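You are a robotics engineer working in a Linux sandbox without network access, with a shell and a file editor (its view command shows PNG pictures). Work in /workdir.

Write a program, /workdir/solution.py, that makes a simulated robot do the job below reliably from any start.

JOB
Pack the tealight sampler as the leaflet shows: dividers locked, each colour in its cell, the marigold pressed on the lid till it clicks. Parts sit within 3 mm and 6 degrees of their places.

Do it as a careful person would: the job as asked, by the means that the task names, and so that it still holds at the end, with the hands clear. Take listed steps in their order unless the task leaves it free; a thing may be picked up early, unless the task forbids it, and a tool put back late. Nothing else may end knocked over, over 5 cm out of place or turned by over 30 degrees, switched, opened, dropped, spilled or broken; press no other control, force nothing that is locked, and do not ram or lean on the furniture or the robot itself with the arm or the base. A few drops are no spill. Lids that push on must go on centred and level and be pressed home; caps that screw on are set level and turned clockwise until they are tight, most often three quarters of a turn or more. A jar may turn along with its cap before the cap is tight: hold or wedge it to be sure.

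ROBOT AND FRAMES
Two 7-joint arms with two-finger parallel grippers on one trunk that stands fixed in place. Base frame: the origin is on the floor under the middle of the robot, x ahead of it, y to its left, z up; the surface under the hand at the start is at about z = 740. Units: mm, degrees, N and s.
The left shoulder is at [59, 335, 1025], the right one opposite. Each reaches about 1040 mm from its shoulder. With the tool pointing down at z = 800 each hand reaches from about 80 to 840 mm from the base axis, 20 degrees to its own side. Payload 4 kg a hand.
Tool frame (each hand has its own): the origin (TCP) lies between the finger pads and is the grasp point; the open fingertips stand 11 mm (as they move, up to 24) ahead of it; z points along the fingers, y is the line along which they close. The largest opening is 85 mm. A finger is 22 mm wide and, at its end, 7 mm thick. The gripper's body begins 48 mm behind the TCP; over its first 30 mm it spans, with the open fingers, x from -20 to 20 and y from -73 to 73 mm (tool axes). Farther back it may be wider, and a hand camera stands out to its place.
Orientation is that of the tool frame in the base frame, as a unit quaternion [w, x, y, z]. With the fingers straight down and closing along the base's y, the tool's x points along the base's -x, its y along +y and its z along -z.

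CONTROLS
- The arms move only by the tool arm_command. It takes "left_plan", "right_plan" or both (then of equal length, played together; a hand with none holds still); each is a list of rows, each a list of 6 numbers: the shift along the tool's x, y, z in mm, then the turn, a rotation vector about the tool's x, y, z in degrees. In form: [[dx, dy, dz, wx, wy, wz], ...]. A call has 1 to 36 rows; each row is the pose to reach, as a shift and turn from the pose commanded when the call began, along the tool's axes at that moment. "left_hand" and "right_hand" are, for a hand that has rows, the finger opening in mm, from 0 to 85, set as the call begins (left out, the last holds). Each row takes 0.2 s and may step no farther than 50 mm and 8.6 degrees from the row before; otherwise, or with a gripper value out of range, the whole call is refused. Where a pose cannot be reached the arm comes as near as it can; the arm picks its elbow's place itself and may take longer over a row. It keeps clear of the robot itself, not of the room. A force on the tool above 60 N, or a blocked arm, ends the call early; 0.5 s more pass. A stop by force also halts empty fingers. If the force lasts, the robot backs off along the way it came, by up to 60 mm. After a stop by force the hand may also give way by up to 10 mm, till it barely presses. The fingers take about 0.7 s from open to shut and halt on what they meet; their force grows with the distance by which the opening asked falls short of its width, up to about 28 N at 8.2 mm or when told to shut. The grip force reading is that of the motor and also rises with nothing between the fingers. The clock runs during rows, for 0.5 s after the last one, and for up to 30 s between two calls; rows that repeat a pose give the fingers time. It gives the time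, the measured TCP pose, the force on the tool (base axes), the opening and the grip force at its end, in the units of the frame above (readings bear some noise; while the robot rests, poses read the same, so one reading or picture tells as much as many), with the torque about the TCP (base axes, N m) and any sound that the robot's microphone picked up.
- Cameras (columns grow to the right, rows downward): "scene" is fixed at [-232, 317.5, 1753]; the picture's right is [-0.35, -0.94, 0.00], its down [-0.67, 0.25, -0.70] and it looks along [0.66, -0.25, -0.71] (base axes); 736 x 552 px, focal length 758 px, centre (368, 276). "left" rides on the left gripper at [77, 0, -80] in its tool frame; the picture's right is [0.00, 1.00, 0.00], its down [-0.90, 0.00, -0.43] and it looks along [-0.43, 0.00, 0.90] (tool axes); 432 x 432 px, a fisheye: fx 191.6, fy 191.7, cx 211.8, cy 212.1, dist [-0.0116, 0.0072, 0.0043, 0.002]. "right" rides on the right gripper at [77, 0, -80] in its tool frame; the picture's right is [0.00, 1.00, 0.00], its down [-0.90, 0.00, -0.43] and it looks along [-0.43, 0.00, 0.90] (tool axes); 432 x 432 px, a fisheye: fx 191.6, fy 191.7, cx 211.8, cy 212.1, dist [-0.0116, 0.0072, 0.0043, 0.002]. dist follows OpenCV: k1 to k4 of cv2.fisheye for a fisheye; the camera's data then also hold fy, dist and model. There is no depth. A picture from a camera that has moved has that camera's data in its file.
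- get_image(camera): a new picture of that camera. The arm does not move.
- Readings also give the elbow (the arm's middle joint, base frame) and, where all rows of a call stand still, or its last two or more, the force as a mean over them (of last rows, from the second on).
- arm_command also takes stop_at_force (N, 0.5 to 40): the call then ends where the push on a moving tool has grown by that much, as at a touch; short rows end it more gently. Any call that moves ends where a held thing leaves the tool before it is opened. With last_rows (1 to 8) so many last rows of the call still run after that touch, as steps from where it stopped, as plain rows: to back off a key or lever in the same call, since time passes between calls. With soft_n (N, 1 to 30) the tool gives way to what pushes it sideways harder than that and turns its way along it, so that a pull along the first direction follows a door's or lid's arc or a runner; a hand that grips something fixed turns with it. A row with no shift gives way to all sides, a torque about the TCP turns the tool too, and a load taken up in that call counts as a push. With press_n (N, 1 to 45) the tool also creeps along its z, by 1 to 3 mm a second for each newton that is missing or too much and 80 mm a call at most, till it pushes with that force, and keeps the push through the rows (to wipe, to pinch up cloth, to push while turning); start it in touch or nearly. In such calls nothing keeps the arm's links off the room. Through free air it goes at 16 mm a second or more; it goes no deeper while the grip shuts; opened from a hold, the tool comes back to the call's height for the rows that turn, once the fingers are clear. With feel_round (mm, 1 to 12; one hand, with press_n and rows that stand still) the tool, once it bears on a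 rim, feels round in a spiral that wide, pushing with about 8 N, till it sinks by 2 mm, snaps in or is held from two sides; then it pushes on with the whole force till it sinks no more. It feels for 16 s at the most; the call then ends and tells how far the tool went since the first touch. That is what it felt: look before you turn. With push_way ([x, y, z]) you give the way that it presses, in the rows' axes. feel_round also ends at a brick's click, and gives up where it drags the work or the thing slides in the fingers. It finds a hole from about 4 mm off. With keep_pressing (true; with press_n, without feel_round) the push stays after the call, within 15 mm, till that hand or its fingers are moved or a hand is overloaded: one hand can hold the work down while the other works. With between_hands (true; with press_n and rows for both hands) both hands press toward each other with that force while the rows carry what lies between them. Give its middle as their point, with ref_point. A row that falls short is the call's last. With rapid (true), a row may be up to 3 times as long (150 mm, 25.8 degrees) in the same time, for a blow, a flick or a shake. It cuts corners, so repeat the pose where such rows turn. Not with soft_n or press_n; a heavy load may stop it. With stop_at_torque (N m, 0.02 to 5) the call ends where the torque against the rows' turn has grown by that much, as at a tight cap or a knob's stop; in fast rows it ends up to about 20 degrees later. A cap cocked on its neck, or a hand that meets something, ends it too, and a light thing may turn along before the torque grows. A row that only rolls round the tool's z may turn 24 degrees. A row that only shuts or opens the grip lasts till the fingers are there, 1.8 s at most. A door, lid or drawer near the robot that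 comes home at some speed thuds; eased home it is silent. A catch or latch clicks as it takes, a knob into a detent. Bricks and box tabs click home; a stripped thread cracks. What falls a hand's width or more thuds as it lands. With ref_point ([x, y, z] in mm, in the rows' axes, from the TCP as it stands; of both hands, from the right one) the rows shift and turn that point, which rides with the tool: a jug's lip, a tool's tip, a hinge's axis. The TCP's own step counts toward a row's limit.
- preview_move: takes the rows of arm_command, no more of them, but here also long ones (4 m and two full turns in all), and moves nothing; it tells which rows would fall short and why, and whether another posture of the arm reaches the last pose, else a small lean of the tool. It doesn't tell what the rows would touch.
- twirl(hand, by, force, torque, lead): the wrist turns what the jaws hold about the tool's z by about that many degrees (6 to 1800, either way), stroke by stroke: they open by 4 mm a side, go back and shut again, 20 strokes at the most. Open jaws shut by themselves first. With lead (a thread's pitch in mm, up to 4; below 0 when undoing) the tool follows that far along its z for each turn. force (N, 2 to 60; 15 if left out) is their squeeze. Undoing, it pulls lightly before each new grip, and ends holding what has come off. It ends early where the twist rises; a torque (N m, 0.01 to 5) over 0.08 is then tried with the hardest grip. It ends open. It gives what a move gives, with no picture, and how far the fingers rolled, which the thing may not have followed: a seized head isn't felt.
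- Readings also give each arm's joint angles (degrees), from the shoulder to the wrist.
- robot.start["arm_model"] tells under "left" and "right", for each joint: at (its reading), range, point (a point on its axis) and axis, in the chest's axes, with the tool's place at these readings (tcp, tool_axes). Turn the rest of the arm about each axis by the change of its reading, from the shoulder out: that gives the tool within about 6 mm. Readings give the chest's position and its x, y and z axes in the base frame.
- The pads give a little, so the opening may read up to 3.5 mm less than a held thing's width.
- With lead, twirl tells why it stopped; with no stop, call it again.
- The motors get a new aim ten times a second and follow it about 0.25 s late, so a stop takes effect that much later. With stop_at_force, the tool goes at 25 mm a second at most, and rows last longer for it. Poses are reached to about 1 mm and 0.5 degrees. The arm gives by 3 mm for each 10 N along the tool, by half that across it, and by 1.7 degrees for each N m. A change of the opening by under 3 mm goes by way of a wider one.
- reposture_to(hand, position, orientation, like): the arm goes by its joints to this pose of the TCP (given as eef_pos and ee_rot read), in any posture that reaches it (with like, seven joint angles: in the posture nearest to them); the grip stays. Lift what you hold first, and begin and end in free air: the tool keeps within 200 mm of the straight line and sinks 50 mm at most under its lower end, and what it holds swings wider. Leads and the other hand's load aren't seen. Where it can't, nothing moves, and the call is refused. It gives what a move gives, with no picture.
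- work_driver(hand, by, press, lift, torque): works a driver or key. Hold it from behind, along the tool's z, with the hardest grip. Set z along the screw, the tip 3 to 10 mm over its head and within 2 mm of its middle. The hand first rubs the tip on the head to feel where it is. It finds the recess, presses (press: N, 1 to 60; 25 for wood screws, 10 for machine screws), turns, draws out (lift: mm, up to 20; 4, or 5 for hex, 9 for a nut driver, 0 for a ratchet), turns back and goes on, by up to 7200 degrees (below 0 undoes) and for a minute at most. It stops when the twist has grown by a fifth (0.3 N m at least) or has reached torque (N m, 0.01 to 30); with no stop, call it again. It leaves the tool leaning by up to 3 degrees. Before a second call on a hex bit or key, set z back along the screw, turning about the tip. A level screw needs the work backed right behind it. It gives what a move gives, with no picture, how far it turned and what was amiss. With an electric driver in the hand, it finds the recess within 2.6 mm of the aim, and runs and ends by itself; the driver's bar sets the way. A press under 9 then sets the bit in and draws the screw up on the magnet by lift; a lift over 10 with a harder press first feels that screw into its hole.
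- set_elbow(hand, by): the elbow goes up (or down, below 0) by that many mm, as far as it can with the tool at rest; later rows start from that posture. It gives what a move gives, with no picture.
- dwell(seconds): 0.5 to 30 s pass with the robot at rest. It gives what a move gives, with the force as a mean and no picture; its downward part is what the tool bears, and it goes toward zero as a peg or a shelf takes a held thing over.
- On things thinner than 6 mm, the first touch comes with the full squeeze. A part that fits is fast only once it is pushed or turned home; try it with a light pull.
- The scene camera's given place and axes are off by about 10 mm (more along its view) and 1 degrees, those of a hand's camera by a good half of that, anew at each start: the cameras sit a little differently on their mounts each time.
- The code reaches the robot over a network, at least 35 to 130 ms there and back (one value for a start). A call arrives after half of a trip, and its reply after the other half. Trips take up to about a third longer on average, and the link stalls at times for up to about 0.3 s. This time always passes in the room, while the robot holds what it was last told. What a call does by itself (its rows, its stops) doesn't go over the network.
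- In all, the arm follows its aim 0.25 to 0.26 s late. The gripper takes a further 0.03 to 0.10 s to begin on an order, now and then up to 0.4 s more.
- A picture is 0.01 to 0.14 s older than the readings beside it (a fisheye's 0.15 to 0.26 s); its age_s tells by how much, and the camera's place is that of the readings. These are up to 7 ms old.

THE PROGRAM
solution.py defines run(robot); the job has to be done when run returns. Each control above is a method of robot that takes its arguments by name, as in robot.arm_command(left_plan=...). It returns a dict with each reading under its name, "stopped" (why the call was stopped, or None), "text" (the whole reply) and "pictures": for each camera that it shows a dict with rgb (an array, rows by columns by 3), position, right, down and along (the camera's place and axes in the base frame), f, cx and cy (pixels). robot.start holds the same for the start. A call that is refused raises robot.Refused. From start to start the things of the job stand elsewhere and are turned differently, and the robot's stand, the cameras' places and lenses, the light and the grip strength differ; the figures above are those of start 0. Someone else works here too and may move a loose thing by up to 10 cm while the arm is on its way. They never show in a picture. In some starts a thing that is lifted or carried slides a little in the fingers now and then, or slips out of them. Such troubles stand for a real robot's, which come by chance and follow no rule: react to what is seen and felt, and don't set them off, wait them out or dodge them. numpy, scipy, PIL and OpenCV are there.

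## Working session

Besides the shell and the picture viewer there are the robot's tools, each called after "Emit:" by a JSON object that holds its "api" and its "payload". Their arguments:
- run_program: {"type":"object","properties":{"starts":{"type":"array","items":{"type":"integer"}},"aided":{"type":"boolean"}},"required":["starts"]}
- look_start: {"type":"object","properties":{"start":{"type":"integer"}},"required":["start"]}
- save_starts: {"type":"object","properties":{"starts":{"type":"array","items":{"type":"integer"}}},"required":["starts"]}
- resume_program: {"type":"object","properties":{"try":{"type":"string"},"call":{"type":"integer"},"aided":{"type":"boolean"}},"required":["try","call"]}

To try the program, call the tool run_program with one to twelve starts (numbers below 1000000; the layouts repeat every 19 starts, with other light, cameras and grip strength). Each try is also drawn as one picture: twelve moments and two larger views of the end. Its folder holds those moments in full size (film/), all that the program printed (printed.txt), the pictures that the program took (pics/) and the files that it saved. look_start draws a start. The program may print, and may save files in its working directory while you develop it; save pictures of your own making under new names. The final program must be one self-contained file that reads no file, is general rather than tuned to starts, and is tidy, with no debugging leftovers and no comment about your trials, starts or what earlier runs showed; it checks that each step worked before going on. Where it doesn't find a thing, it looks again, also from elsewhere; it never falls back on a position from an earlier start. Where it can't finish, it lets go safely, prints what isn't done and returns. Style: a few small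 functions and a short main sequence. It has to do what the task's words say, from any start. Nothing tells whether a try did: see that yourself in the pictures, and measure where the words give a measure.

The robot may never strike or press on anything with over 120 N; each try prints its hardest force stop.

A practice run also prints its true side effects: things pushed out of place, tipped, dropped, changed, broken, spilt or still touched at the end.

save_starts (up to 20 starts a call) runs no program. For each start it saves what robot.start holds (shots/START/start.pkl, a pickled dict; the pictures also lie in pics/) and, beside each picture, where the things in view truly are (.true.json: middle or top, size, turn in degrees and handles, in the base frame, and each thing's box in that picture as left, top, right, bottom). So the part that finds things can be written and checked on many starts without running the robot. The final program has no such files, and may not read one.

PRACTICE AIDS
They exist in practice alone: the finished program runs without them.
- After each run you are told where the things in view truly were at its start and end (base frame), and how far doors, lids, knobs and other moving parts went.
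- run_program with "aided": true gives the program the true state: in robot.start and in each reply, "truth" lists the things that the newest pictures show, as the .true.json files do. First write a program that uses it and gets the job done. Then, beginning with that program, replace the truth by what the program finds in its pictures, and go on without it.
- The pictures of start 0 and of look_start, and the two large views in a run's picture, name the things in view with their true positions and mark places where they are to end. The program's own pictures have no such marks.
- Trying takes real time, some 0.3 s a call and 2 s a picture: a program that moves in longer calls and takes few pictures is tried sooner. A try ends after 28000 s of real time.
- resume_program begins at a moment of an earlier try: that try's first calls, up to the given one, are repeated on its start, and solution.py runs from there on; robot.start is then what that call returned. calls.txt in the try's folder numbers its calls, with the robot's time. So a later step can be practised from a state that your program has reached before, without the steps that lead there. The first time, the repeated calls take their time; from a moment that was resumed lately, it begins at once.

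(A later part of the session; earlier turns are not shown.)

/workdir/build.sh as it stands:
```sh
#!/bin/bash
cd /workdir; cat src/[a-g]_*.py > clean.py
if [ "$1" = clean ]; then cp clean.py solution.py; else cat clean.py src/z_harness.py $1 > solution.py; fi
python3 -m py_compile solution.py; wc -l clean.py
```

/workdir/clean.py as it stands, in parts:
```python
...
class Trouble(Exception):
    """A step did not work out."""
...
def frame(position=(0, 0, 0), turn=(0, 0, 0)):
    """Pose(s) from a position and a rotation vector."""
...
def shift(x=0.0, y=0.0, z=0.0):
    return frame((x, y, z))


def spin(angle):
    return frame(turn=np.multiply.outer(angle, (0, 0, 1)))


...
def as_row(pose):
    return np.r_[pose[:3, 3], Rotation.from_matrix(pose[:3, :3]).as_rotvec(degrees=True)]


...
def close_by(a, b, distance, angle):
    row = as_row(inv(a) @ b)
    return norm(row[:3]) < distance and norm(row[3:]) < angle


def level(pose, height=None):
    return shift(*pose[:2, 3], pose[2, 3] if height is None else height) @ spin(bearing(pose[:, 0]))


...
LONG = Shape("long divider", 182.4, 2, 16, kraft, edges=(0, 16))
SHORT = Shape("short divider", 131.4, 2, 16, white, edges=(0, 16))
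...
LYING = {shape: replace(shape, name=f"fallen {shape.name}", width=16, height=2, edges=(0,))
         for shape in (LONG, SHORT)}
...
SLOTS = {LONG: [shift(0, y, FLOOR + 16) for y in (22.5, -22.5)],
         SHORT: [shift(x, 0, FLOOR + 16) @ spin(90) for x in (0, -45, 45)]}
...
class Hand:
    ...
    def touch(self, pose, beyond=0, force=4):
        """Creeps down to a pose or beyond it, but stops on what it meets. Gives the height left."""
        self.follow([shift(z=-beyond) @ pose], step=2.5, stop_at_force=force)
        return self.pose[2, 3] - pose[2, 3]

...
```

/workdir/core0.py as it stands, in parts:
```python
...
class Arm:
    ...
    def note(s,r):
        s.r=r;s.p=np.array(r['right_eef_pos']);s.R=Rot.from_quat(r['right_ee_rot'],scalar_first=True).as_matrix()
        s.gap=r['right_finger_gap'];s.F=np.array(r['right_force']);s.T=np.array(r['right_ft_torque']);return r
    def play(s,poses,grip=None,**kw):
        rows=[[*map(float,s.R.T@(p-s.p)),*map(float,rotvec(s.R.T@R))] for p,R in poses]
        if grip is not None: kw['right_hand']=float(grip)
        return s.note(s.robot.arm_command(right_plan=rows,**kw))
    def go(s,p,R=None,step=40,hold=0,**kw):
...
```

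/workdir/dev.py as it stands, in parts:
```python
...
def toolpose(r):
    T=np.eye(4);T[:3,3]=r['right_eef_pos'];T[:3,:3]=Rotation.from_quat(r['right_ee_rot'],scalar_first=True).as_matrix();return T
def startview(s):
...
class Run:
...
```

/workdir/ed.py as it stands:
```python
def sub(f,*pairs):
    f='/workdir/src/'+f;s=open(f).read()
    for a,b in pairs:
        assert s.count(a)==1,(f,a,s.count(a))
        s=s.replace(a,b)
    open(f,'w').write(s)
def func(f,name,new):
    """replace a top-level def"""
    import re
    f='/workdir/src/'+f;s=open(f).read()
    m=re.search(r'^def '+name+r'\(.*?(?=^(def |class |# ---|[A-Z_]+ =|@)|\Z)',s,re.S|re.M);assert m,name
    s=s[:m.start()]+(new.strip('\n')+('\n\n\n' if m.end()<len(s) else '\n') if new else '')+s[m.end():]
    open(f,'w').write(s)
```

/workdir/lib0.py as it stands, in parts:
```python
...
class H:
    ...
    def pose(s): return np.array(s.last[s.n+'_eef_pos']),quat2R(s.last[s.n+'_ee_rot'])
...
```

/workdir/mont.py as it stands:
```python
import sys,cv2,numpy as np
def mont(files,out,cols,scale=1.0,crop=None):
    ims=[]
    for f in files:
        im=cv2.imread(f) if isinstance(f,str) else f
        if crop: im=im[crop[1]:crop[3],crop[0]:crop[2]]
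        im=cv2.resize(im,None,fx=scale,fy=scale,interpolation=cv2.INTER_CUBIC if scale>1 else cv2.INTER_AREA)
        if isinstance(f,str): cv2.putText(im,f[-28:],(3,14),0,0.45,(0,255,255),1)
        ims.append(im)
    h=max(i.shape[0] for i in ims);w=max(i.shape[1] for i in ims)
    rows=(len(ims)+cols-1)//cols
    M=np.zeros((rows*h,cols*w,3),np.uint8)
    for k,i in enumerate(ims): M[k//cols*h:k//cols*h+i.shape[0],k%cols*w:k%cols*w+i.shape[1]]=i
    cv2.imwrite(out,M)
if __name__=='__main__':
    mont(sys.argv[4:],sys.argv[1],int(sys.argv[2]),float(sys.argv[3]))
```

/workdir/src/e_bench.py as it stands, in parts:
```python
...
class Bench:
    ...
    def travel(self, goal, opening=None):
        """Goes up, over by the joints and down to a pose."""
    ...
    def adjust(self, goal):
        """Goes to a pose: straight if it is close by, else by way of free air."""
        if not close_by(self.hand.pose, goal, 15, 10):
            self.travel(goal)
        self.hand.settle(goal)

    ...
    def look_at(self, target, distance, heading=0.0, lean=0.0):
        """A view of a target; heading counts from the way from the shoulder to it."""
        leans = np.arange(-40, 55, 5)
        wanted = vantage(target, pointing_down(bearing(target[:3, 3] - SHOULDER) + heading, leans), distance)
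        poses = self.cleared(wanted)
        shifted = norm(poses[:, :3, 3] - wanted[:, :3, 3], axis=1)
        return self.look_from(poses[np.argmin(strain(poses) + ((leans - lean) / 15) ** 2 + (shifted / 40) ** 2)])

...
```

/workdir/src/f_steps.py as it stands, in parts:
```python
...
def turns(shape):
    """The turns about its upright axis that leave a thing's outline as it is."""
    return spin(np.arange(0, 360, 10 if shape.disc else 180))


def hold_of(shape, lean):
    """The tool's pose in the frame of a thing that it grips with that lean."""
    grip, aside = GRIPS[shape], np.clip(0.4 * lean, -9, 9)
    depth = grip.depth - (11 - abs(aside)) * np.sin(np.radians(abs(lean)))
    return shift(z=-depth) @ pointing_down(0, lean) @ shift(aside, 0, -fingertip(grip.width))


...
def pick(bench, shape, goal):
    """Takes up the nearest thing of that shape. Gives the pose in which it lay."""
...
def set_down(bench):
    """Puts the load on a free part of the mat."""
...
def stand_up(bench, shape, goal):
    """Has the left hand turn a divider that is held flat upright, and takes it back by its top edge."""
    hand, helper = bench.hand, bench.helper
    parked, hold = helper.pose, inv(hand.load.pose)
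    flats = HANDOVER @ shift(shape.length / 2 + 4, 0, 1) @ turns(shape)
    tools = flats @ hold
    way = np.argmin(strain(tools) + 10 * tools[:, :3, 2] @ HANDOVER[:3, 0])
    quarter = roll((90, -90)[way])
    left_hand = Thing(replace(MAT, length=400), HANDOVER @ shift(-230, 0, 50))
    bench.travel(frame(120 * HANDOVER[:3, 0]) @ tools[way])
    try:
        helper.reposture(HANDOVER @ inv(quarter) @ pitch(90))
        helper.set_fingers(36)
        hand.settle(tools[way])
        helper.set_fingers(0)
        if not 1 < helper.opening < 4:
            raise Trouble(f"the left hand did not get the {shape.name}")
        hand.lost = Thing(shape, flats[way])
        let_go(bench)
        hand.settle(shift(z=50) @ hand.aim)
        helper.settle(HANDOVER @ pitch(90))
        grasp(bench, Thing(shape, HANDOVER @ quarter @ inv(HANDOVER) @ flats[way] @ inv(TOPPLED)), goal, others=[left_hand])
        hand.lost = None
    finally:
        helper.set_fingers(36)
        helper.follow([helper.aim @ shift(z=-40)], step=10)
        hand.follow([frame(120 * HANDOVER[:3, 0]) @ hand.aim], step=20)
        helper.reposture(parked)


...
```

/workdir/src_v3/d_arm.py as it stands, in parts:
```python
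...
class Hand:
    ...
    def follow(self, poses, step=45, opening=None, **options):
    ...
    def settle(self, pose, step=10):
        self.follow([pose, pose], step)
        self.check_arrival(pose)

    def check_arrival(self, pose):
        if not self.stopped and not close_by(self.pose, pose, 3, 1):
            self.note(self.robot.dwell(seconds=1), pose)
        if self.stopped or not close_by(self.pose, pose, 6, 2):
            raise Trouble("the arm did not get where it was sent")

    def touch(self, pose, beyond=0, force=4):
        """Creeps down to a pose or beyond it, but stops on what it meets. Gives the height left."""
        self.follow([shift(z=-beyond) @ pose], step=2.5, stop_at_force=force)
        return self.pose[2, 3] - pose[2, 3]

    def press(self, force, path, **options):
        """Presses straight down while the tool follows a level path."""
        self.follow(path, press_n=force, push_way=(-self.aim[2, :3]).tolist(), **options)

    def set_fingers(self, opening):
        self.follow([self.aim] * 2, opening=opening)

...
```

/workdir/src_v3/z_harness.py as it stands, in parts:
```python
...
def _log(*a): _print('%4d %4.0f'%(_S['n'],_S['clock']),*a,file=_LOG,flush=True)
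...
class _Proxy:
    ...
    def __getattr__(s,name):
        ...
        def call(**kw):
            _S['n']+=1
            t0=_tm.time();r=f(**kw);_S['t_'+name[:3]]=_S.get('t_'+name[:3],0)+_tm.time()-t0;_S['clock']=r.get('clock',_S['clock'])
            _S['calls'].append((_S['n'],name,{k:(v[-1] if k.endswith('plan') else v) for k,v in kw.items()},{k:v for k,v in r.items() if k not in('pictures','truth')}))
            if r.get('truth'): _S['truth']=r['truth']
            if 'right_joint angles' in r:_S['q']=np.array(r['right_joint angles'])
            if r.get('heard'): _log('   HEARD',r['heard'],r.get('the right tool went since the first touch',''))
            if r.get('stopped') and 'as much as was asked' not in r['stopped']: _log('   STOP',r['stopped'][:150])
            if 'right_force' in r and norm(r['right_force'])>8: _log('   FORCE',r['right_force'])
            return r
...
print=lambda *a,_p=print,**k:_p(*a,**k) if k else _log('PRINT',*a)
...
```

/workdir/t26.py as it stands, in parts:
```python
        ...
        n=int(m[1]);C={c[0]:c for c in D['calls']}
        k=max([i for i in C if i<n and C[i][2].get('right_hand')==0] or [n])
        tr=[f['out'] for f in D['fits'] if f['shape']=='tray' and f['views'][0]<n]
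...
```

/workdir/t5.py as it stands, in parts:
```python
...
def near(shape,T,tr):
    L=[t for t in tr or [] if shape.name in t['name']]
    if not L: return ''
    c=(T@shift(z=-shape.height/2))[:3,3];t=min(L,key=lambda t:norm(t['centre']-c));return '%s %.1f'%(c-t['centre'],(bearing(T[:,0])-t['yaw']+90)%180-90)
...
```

```bash
cd /workdir; cat > cl.py <<'E'
from dev import *
R=Run(sys.argv[1].replace('_','_start'))
for n,name,kw,r in R.D['calls']:
    if int(sys.argv[2])<=n<=int(sys.argv[3]):
        print(n,name[:6],{k:(np.round(v,1).tolist() if k.endswith('plan') else v) for k,v in kw.items() if k in('right_plan','left_plan','right_hand','left_hand','stop_at_force','press_n','hand')},r.get('right_eef_pos'),'gap',r.get('right_finger_gap'),'F',r.get('right_force'),(r.get('stopped') or '')[:40])
E
python3 cl.py 032_56 217 227; python3 cl.py 032_56 256 262;python3 cl.py 032_56 292 295; python3 cl.py 032_56 331 333; python3 cl.py 032_56 363 365; python3 - <<'E'
from dev import *
R=Run('032_start56');print([c[3]['text'] for c in R.D['calls'] if c[0]==222][0])
E
```

```text
217 arm_co {'right_hand': 28.0, 'right_plan': [67.9, -65.5, 58.9, -0.8, 5.7, -4.3]} [461.6, -461.8, 793.0] gap 28.0 F [0.6, -0.4, 0.8] 
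218 arm_co {'right_plan': [0.0, 1.1, -2.2, 0.1, -0.1, -0.1]} [460.6, -462.6, 795.9] gap 28.0 F [0.7, 0.4, 0.6] 
219 arm_co {'stop_at_force': 3, 'right_plan': [-0.7, -0.0, 15.2, 0.0, -0.0, -0.0]} [459.7, -462.2, 781.2] gap 28.0 F [0.0, 0.0, -0.4] 
220 arm_co {'right_hand': 0.0, 'right_plan': [0.0, 0.0, -0.0, -0.0, 0.0, 0.0]} [459.7, -462.1, 781.3] gap 16.0 F [-0.2, -0.7, -0.4] 
221 arm_co {'right_plan': [1.8, 0.3, -17.9, 0.0, -0.0, 0.0]} [459.3, -462.6, 798.7] gap 16.0 F [-0.2, 0.0, -0.5] 
222 arm_co {'right_plan': [-135.0, -107.9, -158.8, 1.6, -5.7, -13.8]} [552.1, -301.2, 947.6] gap 16.0 F [0.5, -0.8, -0.4] 
223 dwell {} [552.2, -301.3, 947.6] gap 16.0 F [0.1, 0.6, 0.3] 
224 arm_co {'right_plan': [-181.8, 1.8, 163.1, -0.2, 0.2, -89.9]} [490.7, -131.1, 780.9] gap 16.0 F [1.2, 0.2, -0.2] 
225 dwell {} [491.0, -131.0, 781.2] gap 16.0 F [0.2, -0.2, -0.7] 
226 arm_co {'stop_at_force': 3, 'right_plan': [-3.1, -1.6, 18.8, 0.2, -0.2, -0.4]} [489.2, -131.1, 772.3] gap 16.0 F [-0.6, -0.4, 0.4] stopped in row 6 (right hand): the force
227 arm_co {'right_hand': 30.0, 'right_plan': [-0.0, 0.0, 0.0, -0.0, -0.0, 0.0]} [489.2, -131.1, 772.2] gap 29.8 F [-0.6, -0.5, 0.5] 
256 arm_co {'right_hand': 28.0, 'right_plan': [69.3, 64.9, 70.7, -0.4, -0.7, 7.9]} [489.5, -131.5, 781.3] gap 28.3 F [0.2, 0.1, 0.9] 
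257 arm_co {'right_plan': [2.0, -0.7, -1.8, -0.0, -0.0, 0.1]} [491.5, -129.1, 782.7] gap 28.3 F [-1.4, 0.0, 0.4] 
258 arm_co {'stop_at_force': 3, 'right_plan': [-0.3, 0.3, 14.9, -0.0, -0.0, 0.1]} [491.8, -128.9, 771.8] gap 28.3 F [-0.5, 0.4, 0.4] stopped in row 6 (right hand): the force
259 arm_co {'right_hand': 0.0, 'right_plan': [0.0, 0.0, 0.0, 0.0, 0.0, 0.0]} [492.8, -128.2, 773.7] gap 0.2 F [-0.2, 0.6, 4.8] 
260 arm_co {'right_hand': 10.2, 'right_plan': [0.0, 0.0, 0.0, -0.0, 0.0, -0.0]} [492.9, -128.4, 774.1] gap 9.7 F [1.0, -0.2, 1.2] 
261 arm_co {'right_plan': [-0.4, 0.3, -47.4, -0.0, -0.0, 0.0]} [492.4, -127.5, 820.8] gap 9.7 F [0.8, 0.3, 0.8] 
262 arm_co {'right_hand': 85.0, 'right_plan': [-55.7, -79.1, -169.8, -2.0, 15.3, 19.4]} [414.0, -68.8, 989.4] gap 85.3 F [0.2, -0.3, 0.1] 
292 arm_co {'right_plan': [2.9, -1.6, 0.9, -0.1, -0.1, 0.1]} [491.7, -130.6, 783.7] gap 27.9 F [-0.3, 0.0, 0.0] 
293 arm_co {'stop_at_force': 3, 'right_plan': [-0.6, 0.4, 15.0, -0.0, 0.0, 0.0]} [491.8, -131.0, 771.7] gap 27.9 F [0.9, 0.6, 0.6] stopped in row 6 (right hand): the force
294 arm_co {'right_hand': 0.0, 'right_plan': [-0.0, -0.0, 0.0, -0.0, 0.0, -0.0]} [491.6, -130.1, 773.8] gap 0.0 F [-0.2, -0.9, 4.8] 
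295 arm_co {'right_hand': 10.0, 'right_plan': [0.0, 0.0, 0.0, -0.0, -0.0, 0.0]} [491.4, -130.4, 774.3] gap 10.1 F [0.2, -0.9, 0.7] 
331 arm_co {'stop_at_force': 3, 'right_plan': [7.5, 0.3, 12.8, 0.1, 0.0, 0.1]} [491.7, -123.1, 774.2] gap 27.4 F [0.5, -0.6, 1.3] stopped in row 6 (right hand): the force
332 arm_co {'right_hand': 0.0, 'right_plan': [-0.0, 0.0, 0.0, -0.0, 0.0, 0.0]} [491.4, -122.9, 775.8] gap 0.0 F [0.8, -0.2, 3.7] 
333 arm_co {'right_hand': 10.0, 'right_plan': [-0.0, -0.0, -0.0, -0.0, 0.0, 0.0]} [491.2, -123.4, 775.3] gap 10.2 F [0.0, 0.8, 3.9] 
363 arm_co {'stop_at_force': 3, 'right_plan': [0.0, -0.2, 15.7, 0.0, -0.1, 0.1]} [487.8, -121.1, 772.0] gap 27.9 F [0.2, -0.2, -0.1] stopped in row 7 (right hand): the force
364 arm_co {'right_hand': 0.0, 'right_plan': [0.0, 0.0, 0.0, -0.0, 0.0, -0.0]} [488.3, -120.9, 773.6] gap 0.0 F [-0.1, -0.6, 4.0] 
365 arm_co {'right_hand': 10.0, 'right_plan': [0.0, 0.0, -0.0, -0.0, 0.0, -0.0]} [489.0, -121.2, 774.4] gap 10.0 F [0.2, -0.2, 4.2] 
clock: 584.0
left_eef_pos: [177.1, 652.8, 1073.9]
left_ee_rot: [0.0, 0.864, -0.503, 0.0]
left_force: [-0.5, 0.2, 1.2]
left_mean force: [-0.01, 0.01, 0.22]
left_ft_torque: [0.0, 0.02, -0.01]
left_finger_gap: 85.3
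left_grip_force: 0.1
left_joint angles: [-18.2, 5.8, 58.4, 97.8, -5.1, 79.2, 137.8]
left_elbow: [103.9, 354.4, 1445.5]
right_eef_pos: [552.1, -301.2, 947.6]
right_ee_rot: [-0.001, 0.82, -0.573, -0.002]
right_force: [0.5, -0.8, -0.4]
right_mean force: [-0.38, 0.21, 0.11]
right_ft_torque: [0.0, 0.01, -0.02]
right_finger_gap: 16.0
right_grip_force: 40.9
right_joint angles: [10.1, 29.8, 11.0, 85.6, -6.2, 65.3, -67.7]
right_elbow: [266.0, -295.7, 1389.7]
right joints allow a turn about the tool's z of: [150.0, -300.0]
chest position: [-0.1, 0.1, 1024.7]
chest axes: [[1.0, 0.0, 0.0], [0.0, 1.0, 0.0], [0.0, 0.0, 1.0]]
```

```bash
cd /workdir; cat > t30.py <<'E'
from dev import *
for d in sorted(glob.glob('runs/02[0-9]_*')+glob.glob('runs/03*_*')):
    try: R=Run(d.split('/')[1])
    except Exception: continue
    C=R.D.get('calls',[])
    for i,(n,name,kw,r) in enumerate(C[:-3]):
        if kw.get('stop_at_force')==3 and 26<r['right_finger_gap']<30 and C[i+1][2].get('right_hand')==0:
            r2=C[i+1][3];T=toolpose(r)
            print(d[5:],n,'z %.1f'%T[2,3],'lean %.0f roll %.1f'%(np.degrees(np.arcsin(T[2,0])),np.degrees(np.arcsin(T[2,1]))),'stop' if r.get('stopped') else '    ','Fz',r['right_force'][2],'-> z',r2['right_eef_pos'][2],'gap',r2['right_finger_gap'],'Fz',r2['right_force'][2],'grip',r2['right_grip_force'],'next gap',C[i+2][3]['right_finger_gap'])
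R=Run('032_start56');C={c[0]:c for c in R.D['calls']}
A=toolpose(C[221][3]);row=np.array(C[222][2]['right_plan']);print(as_row(inv(A@frame(row[:3],row[3:]))@toolpose(C[222][3])))
E
python3 t30.py
```

```text
027_start20 138 z 792.4 lean -2 roll -0.7 stop Fz 0.6 -> z 792.9 gap 16.1 Fz 1.7 grip 19.8 next gap 16.1
027_start20 225 z 780.1 lean -7 roll -0.3 stop Fz 1.0 -> z 780.6 gap 16.0 Fz 1.3 grip 20.3 next gap 16.0
027_start26 75 z 784.5 lean 4 roll 1.7      Fz 0.4 -> z 783.9 gap 16.0 Fz -0.5 grip 40.8 next gap 16.0
027_start26 145 z 784.9 lean 3 roll -3.3      Fz -0.4 -> z 785.1 gap 15.9 Fz 0.7 grip 41.0 next gap 15.9
027_start26 265 z 790.2 lean 6 roll 1.2      Fz -0.3 -> z 790.5 gap 16.1 Fz 0.7 grip 40.6 next gap 16.1
027_start29 115 z 778.4 lean -0 roll -1.0      Fz 0.1 -> z 778.3 gap 16.1 Fz 0.2 grip 30.6 next gap 16.1
027_start32 138 z 777.5 lean 0 roll 0.4      Fz -0.2 -> z 777.7 gap 16.0 Fz 0.0 grip 20.8 next gap 16.0
027_start32 264 z 787.6 lean 1 roll 0.3      Fz -0.1 -> z 787.9 gap 16.1 Fz 0.4 grip 20.5 next gap 16.1
031_start40 153 z 775.8 lean -0 roll 1.1      Fz -0.3 -> z 775.8 gap 16.0 Fz 0.7 grip 22.3 next gap 16.0
032_start38 208 z 783.0 lean 4 roll 0.7      Fz -0.2 -> z 783.2 gap 15.8 Fz -0.6 grip 23.4 next gap 15.8
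032_start39 213 z 781.6 lean 1 roll 1.3      Fz 0.0 -> z 782.0 gap 16.1 Fz 0.2 grip 27.0 next gap 16.1
032_start41 336 z 777.7 lean -0 roll 0.3      Fz -0.8 -> z 777.6 gap 16.2 Fz 0.0 grip 41.4 next gap 16.2
032_start41 502 z 774.1 lean -25 roll 0.4 stop Fz 0.3 -> z 774.5 gap 15.6 Fz 0.8 grip 41.7 next gap 15.6
032_start51 222 z 781.0 lean -6 roll -0.1      Fz 0.2 -> z 780.9 gap 16.0 Fz -0.3 grip 36.9 next gap 16.0
032_start52 80 z 783.4 lean -7 roll -3.2      Fz -0.3 -> z 783.4 gap 16.2 Fz 0.5 grip 36.6 next gap 16.2
032_start52 133 z 785.2 lean 4 roll 4.0      Fz 0.1 -> z 785.1 gap 15.8 Fz -0.7 grip 36.9 next gap 15.8
032_start52 320 z 780.2 lean 0 roll 0.8      Fz 0.5 -> z 780.2 gap 15.9 Fz 0.7 grip 36.7 next gap 15.9
032_start56 219 z 781.2 lean 6 roll 0.9      Fz -0.4 -> z 781.3 gap 16.0 Fz -0.4 grip 40.9 next gap 16.0
032_start56 258 z 771.8 lean -1 roll 0.4 stop Fz 0.4 -> z 773.7 gap 0.2 Fz 4.8 grip 30.4 next gap 9.7
032_start56 293 z 771.7 lean 0 roll 0.2 stop Fz 0.6 -> z 773.8 gap 0.0 Fz 4.8 grip 30.9 next gap 10.1
032_start56 331 z 774.2 lean -30 roll 0.6 stop Fz 1.3 -> z 775.8 gap 0.0 Fz 3.7 grip 31.2 next gap 10.2
032_start56 363 z 772.0 lean 0 roll 1.0 stop Fz -0.1 -> z 773.6 gap 0.0 Fz 4.0 grip 31.0 next gap 10.0
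[ 0.25  0.29 -6.51 -0.02 -0.31  0.08]
```

```bash
cd /workdir; cat > t31.py <<'E'
from dev import *
E=[]
for d in sorted(glob.glob('runs/02[7-9]_*')+glob.glob('runs/03*_*')):
    try: R=Run(d.split('/')[1])
    except Exception: continue
    C=R.D.get('calls',[]);A=None
    for i,(n,name,kw,r) in enumerate(C):
        if 'right_eef_pos' not in r: continue
        T=toolpose(r)
        if A is not None and 'right_plan' in kw and not r.get('stopped') and not kw.get('press_n'):
            row=np.array(kw['right_plan']);e=as_row(inv(A@frame(row[:3],row[3:]))@T)
            nxt=C[i+1] if i+1<len(C) else None
            if nxt and nxt[1]=='dwell':
                e2=as_row(inv(A@frame(row[:3],row[3:]))@toolpose(nxt[3]))
                if norm(e2[:3])>4: print(d[5:],n,'move %.0f'%norm(row[:3]),e2.round(1),T[:3,3].round(),np.round(r['right_joint angles']).astype(int))
            E.append((norm(row[:3]),norm(e[:3]),bool(nxt and nxt[1]=='dwell')))
        A=T
E=np.array(E);print(len(E),E[:,2].sum(),np.percentile(E[E[:,0]>100,1],[50,90,99,99.9]))
E
python3 t31.py | tail -40; grep -h "did not get where" runs/02[7-9]*/log.txt runs/03*/log.txt | grep TROUBLE
```

```text
030_start40 658 move 82 [-0.3 -5.3  2.4 -0.1  0.2  0.2] [ 520. -643.  785.] [-24  73 -11  42  35  99  34]
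030_start40 843 move 373 [ 0.2 -1.3  4.7 -0.4  0.1  0.3] [366. -69. 987.] [ 51  10   2 110  14  52 -58]
030_start40 950 move 393 [ 3.4 -2.4  1.9 -0.2 -0.1 -0.3] [ 406. -556.  824.] [-21  32  17 111 -14  39  25]
030_start40 1048 move 253 [1.9 2.2 2.8 0.2 0.2 0. ] [ 367. -578.  988.] [-20   9  32 112 -21  53  63]
030_start40 1062 move 378 [ 2.9 -0.2 -2.7 -0.1 -0.2  0.4] [366. -70. 994.] [ 65   9  19 109  10  52 -52]
030_start40 1065 move 258 [-2.1 -2.4  3.6  0.3  0.1 -0.1] [ 332. -323. 1012.] [ 34   1  34 113  -1  71   0]
030_start56 351 move 250 [-2.8 -0.  -2.8 -0.2  0.1 -0.1] [ 412. -576.  992.] [ -1  15  52 107 -28  57  65]
030_start56 358 move 394 [ 3.3 -1.3 -2.2  0.4  0.  -0.2] [ 421. -452.  880.] [  4  24  31 114 -17  46  18]
030_start56 460 move 395 [-1.6 -3.8 -1.4  0.   0.2  0. ] [ 417. -448.  880.] [-22  22  -4 114   2  44  -2]
030_start56 470 move 252 [ 0.5  4.3 -1.   0.  -0.1 -0.3] [ 415. -580.  992.] [-31  13  14 105 -17  53  54]
030_start56 652 move 250 [ 1.1  2.8  3.2 -0.4  0.2 -0. ] [ 409. -327.  994.] [  4   2   4 116   0  52  -1]
030_start56 655 move 257 [-3.4 -3.4 -2.   0.  -0.3 -0.3] [410. -67. 992.] [ 36  14 -10 103  16  53 -53]
030_start56 691 move 138 [ 1.3  0.2  4.6  0.3 -0.1  0.1] [ 416. -452.  875.] [-31  24 -15 114   8  44  -8]
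030_start57 48 move 70 [ 4.1 -1.5  0.5  0.2  0.  -0.1] [ 594. -190.  804.] [ 23  45   6  88   8  42 -69]
030_start57 148 move 250 [-1.   3.8  1.2 -0.1  0.1 -0. ] [ 849. -444.  960.] [-22  70 -20  13 -12  81  63]
030_start57 162 move 60 [ 0.9  3.2 -2.5 -0.3  0.   0.3] [ 635. -105.  856.] [17 52 -9 62  8 67 26]
030_start57 221 move 247 [-2.1 -3.6 -0.9  0.1  0.1  0.1] [ 843. -441.  961.] [-23  67 -20  20 -13  78  64]
030_start57 381 move 250 [-0.7  1.3 -3.7 -0.3  0.1  0.1] [ 736. -223.  994.] [  1  47 -10  47  -2  74  38]
030_start57 474 move 67 [ 2.2 -0.5 -3.4 -0.   0.1 -0.2] [633.  36. 800.] [ -3  73 -33  62 -29  54 111]
030_start57 499 move 320 [ 3.1 -1.4 -2.2  0.2 -0.   0.3] [562. 195. 816.] [ 55  60  18  53 -12  55  -7]
030_start57 587 move 137 [-2.8  3.4  2.4  0.2  0.2  0.2] [517. 215. 799.] [ 55  67 -11  42  32  71  90]
030_start57 723 move 86 [-4.  -1.5 -1.8  0.1  0.   0.1] [544. 176. 790.] [72 72 28 46 14 67 82]
030_start57 746 move 150 [-1.6  4.   0.2 -0.2  0.   0. ] [458. 192. 808.] [56 60  9 52 -8 68  4]
030_start57 775 move 304 [-2.4  3.1  1.   0.  -0.6 -0.3] [487. 144. 825.] [ 49  53   1  64   2  59 -30]
031_start40 213 move 112 [-3.3  2.6  1.2 -0.  -0.   0.1] [ 469. -341.  804.] [  4  36   9 107  -8  42   8]
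031_start40 273 move 107 [ 3.9  0.2 -2.6  0.3 -0.   0.2] [ 472. -354.  811.] [  1  36   6 106  -5  43   7]
031_start40 445 move 109 [ 2.6 -3.2  0.4 -0.2 -0.  -0.3] [ 482. -352.  808.] [ -2  37   2 104  -1  44   4]
031_start56 50 move 92 [ 0.   3.9 -1.  -0.  -0.  -0.1] [ 330. -450.  804.] [-12  27  22 132 -30  29 -31]
031_start56 177 move 126 [-3.9 -1.4 -3.9  0.2  0.   0.4] [ 487. -528.  809.] [-26  39  -2 100   1  42  28]
031_start56 186 move 96 [-3.2 -2.3 -3.5  0.3  0.2  0.2] [ 479. -438.  813.] [-16  35  -2 107   1  38  18]
031_start57 48 move 69 [ 4.7 -1.4  0.3 -0.   0.1 -0. ] [ 594. -190.  804.] [ 24  45   8  88   4  43 -67]
032_start40 318 move 126 [ 0.9  4.4 -0.3 -0.1  0.2  0.2] [ 429. -512.  805.] [-30  34  -4 112   4  34  25]
032_start51 193 move 424 [ 2.3  1.4  3.1  0.5 -0.  -0.3] [ 362. -833.  988.] [-70  36  -6  68 -11  70  68]
032_start56 222 move 235 [ 0.4  0.2 -6.5 -0.  -0.3  0.1] [ 552. -301.  948.] [ 10  30  11  86  -6  65 -68]
032_start56 224 move 244 [ 3.   1.6  4.1 -0.2  0.2  0.4] [ 491. -131.  781.] [ 17  43 -12 100  13  39 -16]
032_start56 234 move 253 [-2.6  3.2 -1.2  0.3 -0.3  0.2] [ 412. -578.  991.] [-26  13  20 105 -19  54  55]
032_start56 301 move 258 [-0.9  1.2 -3.9 -0.4  0.2  0.1] [ 405. -326. 1000.] [ 36   0  36 116   0  53   0]
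032_start57 274 move 124 [ 3.2  0.3 -2.8 -0.1  0.2 -0.1] [ 738. -114.  810.] [14 66 -8 39  5 71 26]
032_start57 335 move 102 [-0.9  2.3  3.7 -0.5  0.   0.2] [674. -57. 802.] [20 59 -8 56  6 61 18]
14150 358.0 [1.56 2.85 4.25 5.43]
 223  586 TROUBLE the arm did not get where it was sent [ 10  30  11  86  -6  65 -68]
```

```bash
cd /workdir; python3 - <<'E'
from ed import *
sub('d_arm.py',('close_by(self.pose, pose, 6, 2)','close_by(self.pose, pose, 12, 3)'))
E
cat > x10.py <<'E'
def _true_pose(bench,shape,near):
    bench.look_at(level(near,750),190)
    t=min((t for t in _S['truth'] if t['name']==shape.name),key=lambda t:norm(t['centre'][:2]-near[:2,3]))
    return shift(*t['centre'][:2],750)@spin(t['yaw']),t
def gA(h): h.set_fingers(0)
def gB(h): h.set_fingers(12)
def gC(h): h.press(5,[h.aim]*3);h.press(5,[h.aim]*4,opening=0)
def gD(h): h.press(5,[h.aim]*3);h.press(5,[h.aim]*4,opening=12)
def gE(h): h.press(12,[h.aim]*4);h.press(12,[h.aim]*4,opening=0)
def gF(h): h.set_fingers(14.5)
def trials(bench,shape):
    hand=bench.hand
    pick(bench,shape,bench.tray.pose@SLOTS[shape][0]);set_down(bench);P=hand.lost.pose
    P,t=_true_pose(bench,shape,P)
    if t['centre'][2]>752:
        tool=min(level(P,764)@turns(shape)@hold_of(shape,0),key=strain)
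        bench.travel(shift(z=20)@tool@shift(y=-14),0);hand.settle(tool@shift(y=-14,z=-3));hand.settle(tool@shift(y=-2,z=-3),step=3)
    for rep in range(2):
      for lean in (0,25):
        for g in (gA,gB,gC,gD,gE,gF):
            P,t=_true_pose(bench,shape,P)
            tool=min(P@turns(shape)@hold_of(LYING[shape],lean),key=strain)
            bench.travel(shift(z=12)@tool,28);bench.adjust(shift(z=12)@tool);hand.touch(tool,3,force=3);z0=hand.pose[2,3];A=hand.pose
            g(hand);g1=hand.opening;z1=hand.pose[2,3];hand.follow([shift(z=8)@A]*2,step=4);g2=hand.opening
            hand.set_fingers(0);g3=hand.opening;hand.follow([shift(z=1.5)@A]*2,step=4);hand.set_fingers(28)
            _log('TRIAL',g.__name__,lean,'z %.0f dz %.1f gaps %.1f %.1f %.1f'%(t['centre'][2],z1-z0,g1,g2,g3))
    raise Trouble('end of experiment')
_p2=persist
def persist(step,bench,*a):
    if step is lock_divider: trials(bench,SHORT if bench.tray.pose[0,3]%2<1 else LONG)
    _p2(step,bench,*a)
E
./build.sh x10.py
```

```text
1435 clean.py
```

Emit:
{"api": "run_program", "payload": {"starts": [56,41,20,52,39], "aided": true}}

```text
start 56: the program ran to its end; ended at 524 s after 307 calls; force stops 0; side effects: none; picture: runs/033_start56/film.png
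truly, at the start (base frame, mm): sampler tray middle [490.0, -477.0, 758.0], turned 97.0 degrees; long divider middle [334.0, -450.0, 760.0], turned -90.0 degrees; long divider middle [374.0, -450.0, 760.0], turned -90.0 degrees; short divider middle [369.0, -623.0, 760.0], turned 0.0 degrees; short divider middle [369.0, -665.0, 760.0], turned 0.0 degrees; short divider middle [369.0, -707.0, 760.0], turned 0.0 degrees; rose tealight middle [583.0, -253.0, 756.0], turned 72.0 degrees; lavender tealight middle [626.0, -85.0, 756.0], turned -91.0 degrees; mint tealight middle [580.0, -152.0, 756.0], turned 94.0 degrees; rose tealight middle [480.0, -312.0, 756.0], turned 79.0 degrees; lavender tealight middle [644.0, -157.0, 753.0], turned 125.0 degrees; mint tealight middle [271.0, -284.0, 754.0], turned 67.0 degrees; mint tealight middle [494.0, -241.0, 756.0], turned -100.0 degrees; lavender tealight middle [275.0, -155.0, 756.0], turned 140.0 degrees; rose tealight middle [346.0, -172.0, 756.0], turned 125.0 degrees; mint tealight middle [513.0, -182.0, 756.0], turned -178.0 degrees
truly, at the end (base frame, mm): sampler tray middle [490.0, -477.0, 758.0], turned 97.0 degrees; long divider middle [334.0, -450.0, 760.0], turned -90.0 degrees; long divider middle [374.0, -450.0, 760.0], turned -90.0 degrees; short divider middle [361.0, -747.0, 749.0], turned -21.0 degrees; short divider middle [369.0, -665.0, 760.0], turned 0.0 degrees; short divider middle [369.0, -707.0, 760.0], turned 0.0 degrees; rose tealight middle [583.0, -253.0, 756.0], turned 72.0 degrees; lavender tealight middle [626.0, -85.0, 756.0], turned -91.0 degrees; mint tealight middle [580.0, -152.0, 756.0], turned 94.0 degrees; rose tealight middle [480.0, -312.0, 756.0], turned 79.0 degrees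; lavender tealight middle [644.0, -157.0, 753.0], turned 125.0 degrees; mint tealight middle [270.0, -284.0, 754.0], turned 67.0 degrees; mint tealight middle [494.0, -241.0, 756.0], turned -100.0 degrees; lavender tealight middle [275.0, -155.0, 755.0], turned 140.0 degrees; rose tealight middle [346.0, -172.0, 756.0], turned 125.0 degrees; mint tealight middle [513.0, -182.0, 756.0], turned -177.0 degrees

start 41: the program ran to its end; ended at 545 s after 303 calls; force stops 0; side effects: none; picture: runs/033_start41/film.png
truly, at the start (base frame, mm): sampler tray middle [493.0, -414.0, 758.0], turned 6.0 degrees; long divider middle [334.0, -450.0, 760.0], turned -90.0 degrees; long divider middle [374.0, -450.0, 760.0], turned -90.0 degrees; short divider middle [369.0, -623.0, 760.0], turned 0.0 degrees; short divider middle [369.0, -665.0, 760.0], turned 0.0 degrees; short divider middle [369.0, -707.0, 760.0], turned 0.0 degrees; rose tealight middle [274.0, -370.0, 755.0], turned 12.0 degrees; lavender tealight middle [528.0, -160.0, 756.0], turned -173.0 degrees; mint tealight middle [527.0, -76.0, 756.0], turned 44.0 degrees; rose tealight middle [365.0, -287.0, 756.0], turned 120.0 degrees; lavender tealight middle [646.0, -168.0, 753.0], turned -163.0 degrees; mint tealight middle [485.0, -286.0, 756.0], turned 100.0 degrees; mint tealight middle [586.0, -181.0, 756.0], turned -9.0 degrees; lavender tealight middle [274.0, -210.0, 755.0], turned -101.0 degrees; rose tealight middle [606.0, -281.0, 756.0], turned -164.0 degrees; mint tealight middle [285.0, -146.0, 756.0], turned 156.0 degrees
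truly, at the end (base frame, mm): sampler tray middle [493.0, -414.0, 758.0], turned 6.0 degrees; long divider middle [334.0, -450.0, 760.0], turned -90.0 degrees; long divider middle [374.0, -450.0, 760.0], turned -90.0 degrees; short divider middle [361.0, -786.0, 749.0], turned -1.0 degrees; short divider middle [369.0, -665.0, 760.0], turned 0.0 degrees; short divider middle [369.0, -707.0, 760.0], turned 0.0 degrees; rose tealight middle [274.0, -370.0, 755.0], turned 12.0 degrees; lavender tealight middle [528.0, -160.0, 756.0], turned -173.0 degrees; mint tealight middle [527.0, -76.0, 756.0], turned 44.0 degrees; rose tealight middle [365.0, -287.0, 756.0], turned 120.0 degrees; lavender tealight middle [646.0, -168.0, 753.0], turned -163.0 degrees; mint tealight middle [485.0, -286.0, 756.0], turned 100.0 degrees; mint tealight middle [586.0, -181.0, 756.0], turned -9.0 degrees; lavender tealight middle [274.0, -210.0, 755.0], turned -101.0 degrees; rose tealight middle [606.0, -281.0, 756.0], turned -164.0 degrees; mint tealight middle [285.0, -146.0, 756.0], turned 157.0 degrees

start 20: the program ran to its end; ended at 565 s after 302 calls; force stops 0; side effects: none; picture: runs/033_start20/film.png
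truly, at the start (base frame, mm): sampler tray middle [484.0, -515.0, 758.0], turned 78.0 degrees; long divider middle [284.0, -450.0, 760.0], turned -90.0 degrees; long divider middle [324.0, -450.0, 760.0], turned -90.0 degrees; short divider middle [319.0, -623.0, 760.0], turned 0.0 degrees; short divider middle [319.0, -665.0, 760.0], turned 0.0 degrees; short divider middle [319.0, -707.0, 760.0], turned 0.0 degrees; rose tealight middle [221.0, -421.0, 754.0], turned -142.0 degrees; lavender tealight middle [518.0, -287.0, 756.0], turned -94.0 degrees; mint tealight middle [585.0, -183.0, 755.0], turned -119.0 degrees; rose tealight middle [223.0, -85.0, 755.0], turned 26.0 degrees; lavender tealight middle [346.0, -77.0, 756.0], turned 60.0 degrees; mint tealight middle [585.0, -107.0, 755.0], turned -120.0 degrees; mint tealight middle [299.0, -162.0, 756.0], turned 147.0 degrees; lavender tealight middle [465.0, -64.0, 756.0], turned -21.0 degrees; rose tealight middle [379.0, -306.0, 756.0], turned 1.0 degrees; mint tealight middle [244.0, -579.0, 756.0], turned 154.0 degrees
truly, at the end (base frame, mm): sampler tray middle [484.0, -515.0, 758.0], turned 78.0 degrees; long divider middle [284.0, -450.0, 760.0], turned -90.0 degrees; long divider middle [324.0, -450.0, 760.0], turned -90.0 degrees; short divider middle [316.0, -778.0, 749.0], turned 1.0 degrees; short divider middle [319.0, -665.0, 760.0], turned 0.0 degrees; short divider middle [319.0, -707.0, 760.0], turned 0.0 degrees; rose tealight middle [220.0, -421.0, 754.0], turned -142.0 degrees; lavender tealight middle [518.0, -287.0, 756.0], turned -94.0 degrees; mint tealight middle [586.0, -183.0, 754.0], turned -119.0 degrees; rose tealight middle [223.0, -85.0, 755.0], turned 26.0 degrees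; lavender tealight middle [346.0, -77.0, 756.0], turned 60.0 degrees; mint tealight middle [586.0, -107.0, 754.0], turned -120.0 degrees; mint tealight middle [299.0, -162.0, 756.0], turned 147.0 degrees; lavender tealight middle [465.0, -64.0, 756.0], turned -21.0 degrees; rose tealight middle [379.0, -306.0, 756.0], turned 1.0 degrees; mint tealight middle [244.0, -579.0, 756.0], turned 154.0 degrees

start 52: the program ran to its end; ended at 570 s after 317 calls; force stops 0; side effects: none; picture: runs/033_start52/film.png
truly, at the start (base frame, mm): sampler tray middle [466.0, -478.0, 758.0], turned 66.0 degrees; long divider middle [284.0, -450.0, 760.0], turned -90.0 degrees; long divider middle [324.0, -450.0, 760.0], turned -90.0 degrees; short divider middle [319.0, -623.0, 760.0], turned 0.0 degrees; short divider middle [319.0, -665.0, 760.0], turned 0.0 degrees; short divider middle [319.0, -707.0, 760.0], turned 0.0 degrees; rose tealight middle [530.0, -220.0, 756.0], turned -79.0 degrees; lavender tealight middle [591.0, -120.0, 753.0], turned 11.0 degrees; mint tealight middle [590.0, -192.0, 753.0], turned -81.0 degrees; rose tealight middle [529.0, -165.0, 756.0], turned 178.0 degrees; lavender tealight middle [354.0, -191.0, 756.0], turned 142.0 degrees; mint tealight middle [430.0, -238.0, 756.0], turned -75.0 degrees; mint tealight middle [287.0, -83.0, 756.0], turned -177.0 degrees; lavender tealight middle [224.0, -533.0, 755.0], turned -18.0 degrees; rose tealight middle [230.0, -294.0, 756.0], turned -128.0 degrees; mint tealight middle [462.0, -94.0, 756.0], turned -43.0 degrees
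truly, at the end (base frame, mm): sampler tray middle [466.0, -478.0, 758.0], turned 66.0 degrees; long divider middle [284.0, -450.0, 760.0], turned -90.0 degrees; long divider middle [324.0, -450.0, 760.0], turned -90.0 degrees; short divider middle [312.0, -776.0, 749.0], turned 2.0 degrees; short divider middle [319.0, -665.0, 760.0], turned 0.0 degrees; short divider middle [319.0, -707.0, 760.0], turned 0.0 degrees; rose tealight middle [530.0, -220.0, 756.0], turned -79.0 degrees; lavender tealight middle [591.0, -120.0, 753.0], turned 11.0 degrees; mint tealight middle [590.0, -192.0, 753.0], turned -81.0 degrees; rose tealight middle [529.0, -165.0, 756.0], turned 178.0 degrees; lavender tealight middle [354.0, -191.0, 756.0], turned 142.0 degrees; mint tealight middle [430.0, -238.0, 756.0], turned -75.0 degrees; mint tealight middle [287.0, -83.0, 756.0], turned -177.0 degrees; lavender tealight middle [223.0, -533.0, 755.0], turned -17.0 degrees; rose tealight middle [230.0, -294.0, 756.0], turned -128.0 degrees; mint tealight middle [462.0, -94.0, 756.0], turned -43.0 degrees

start 39: the program ran to its end; ended at 620 s after 322 calls; force stops 0; side effects: none; picture: runs/033_start39/film.png
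truly, at the start (base frame, mm): sampler tray middle [484.0, -515.0, 758.0], turned 78.0 degrees; long divider middle [284.0, -450.0, 760.0], turned -90.0 degrees; long divider middle [324.0, -450.0, 760.0], turned -90.0 degrees; short divider middle [319.0, -623.0, 760.0], turned 0.0 degrees; short divider middle [319.0, -665.0, 760.0], turned 0.0 degrees; short divider middle [319.0, -707.0, 760.0], turned 0.0 degrees; rose tealight middle [221.0, -421.0, 754.0], turned -142.0 degrees; lavender tealight middle [518.0, -287.0, 756.0], turned -94.0 degrees; mint tealight middle [585.0, -182.0, 755.0], turned -119.0 degrees; rose tealight middle [223.0, -85.0, 755.0], turned 26.0 degrees; lavender tealight middle [346.0, -77.0, 756.0], turned 60.0 degrees; mint tealight middle [585.0, -107.0, 755.0], turned -120.0 degrees; mint tealight middle [299.0, -162.0, 756.0], turned 147.0 degrees; lavender tealight middle [465.0, -64.0, 756.0], turned -21.0 degrees; rose tealight middle [379.0, -306.0, 756.0], turned 1.0 degrees; mint tealight middle [244.0, -579.0, 756.0], turned 154.0 degrees
truly, at the end (base frame, mm): sampler tray middle [494.0, -452.0, 758.0], turned 79.0 degrees; long divider middle [284.0, -450.0, 760.0], turned -90.0 degrees; long divider middle [393.0, -447.0, 749.0], turned -96.0 degrees; short divider middle [319.0, -623.0, 760.0], turned 0.0 degrees; short divider middle [319.0, -665.0, 760.0], turned 0.0 degrees; short divider middle [319.0, -707.0, 760.0], turned 0.0 degrees; rose tealight middle [220.0, -421.0, 754.0], turned -142.0 degrees; lavender tealight middle [518.0, -287.0, 756.0], turned -94.0 degrees; mint tealight middle [586.0, -182.0, 754.0], turned -119.0 degrees; rose tealight middle [223.0, -85.0, 755.0], turned 26.0 degrees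; lavender tealight middle [346.0, -77.0, 756.0], turned 60.0 degrees; mint tealight middle [586.0, -107.0, 754.0], turned -120.0 degrees; mint tealight middle [299.0, -162.0, 756.0], turned 147.0 degrees; lavender tealight middle [465.0, -64.0, 756.0], turned -21.0 degrees; rose tealight middle [379.0, -306.0, 756.0], turned 1.0 degrees; mint tealight middle [244.0, -579.0, 756.0], turned 154.0 degrees
```

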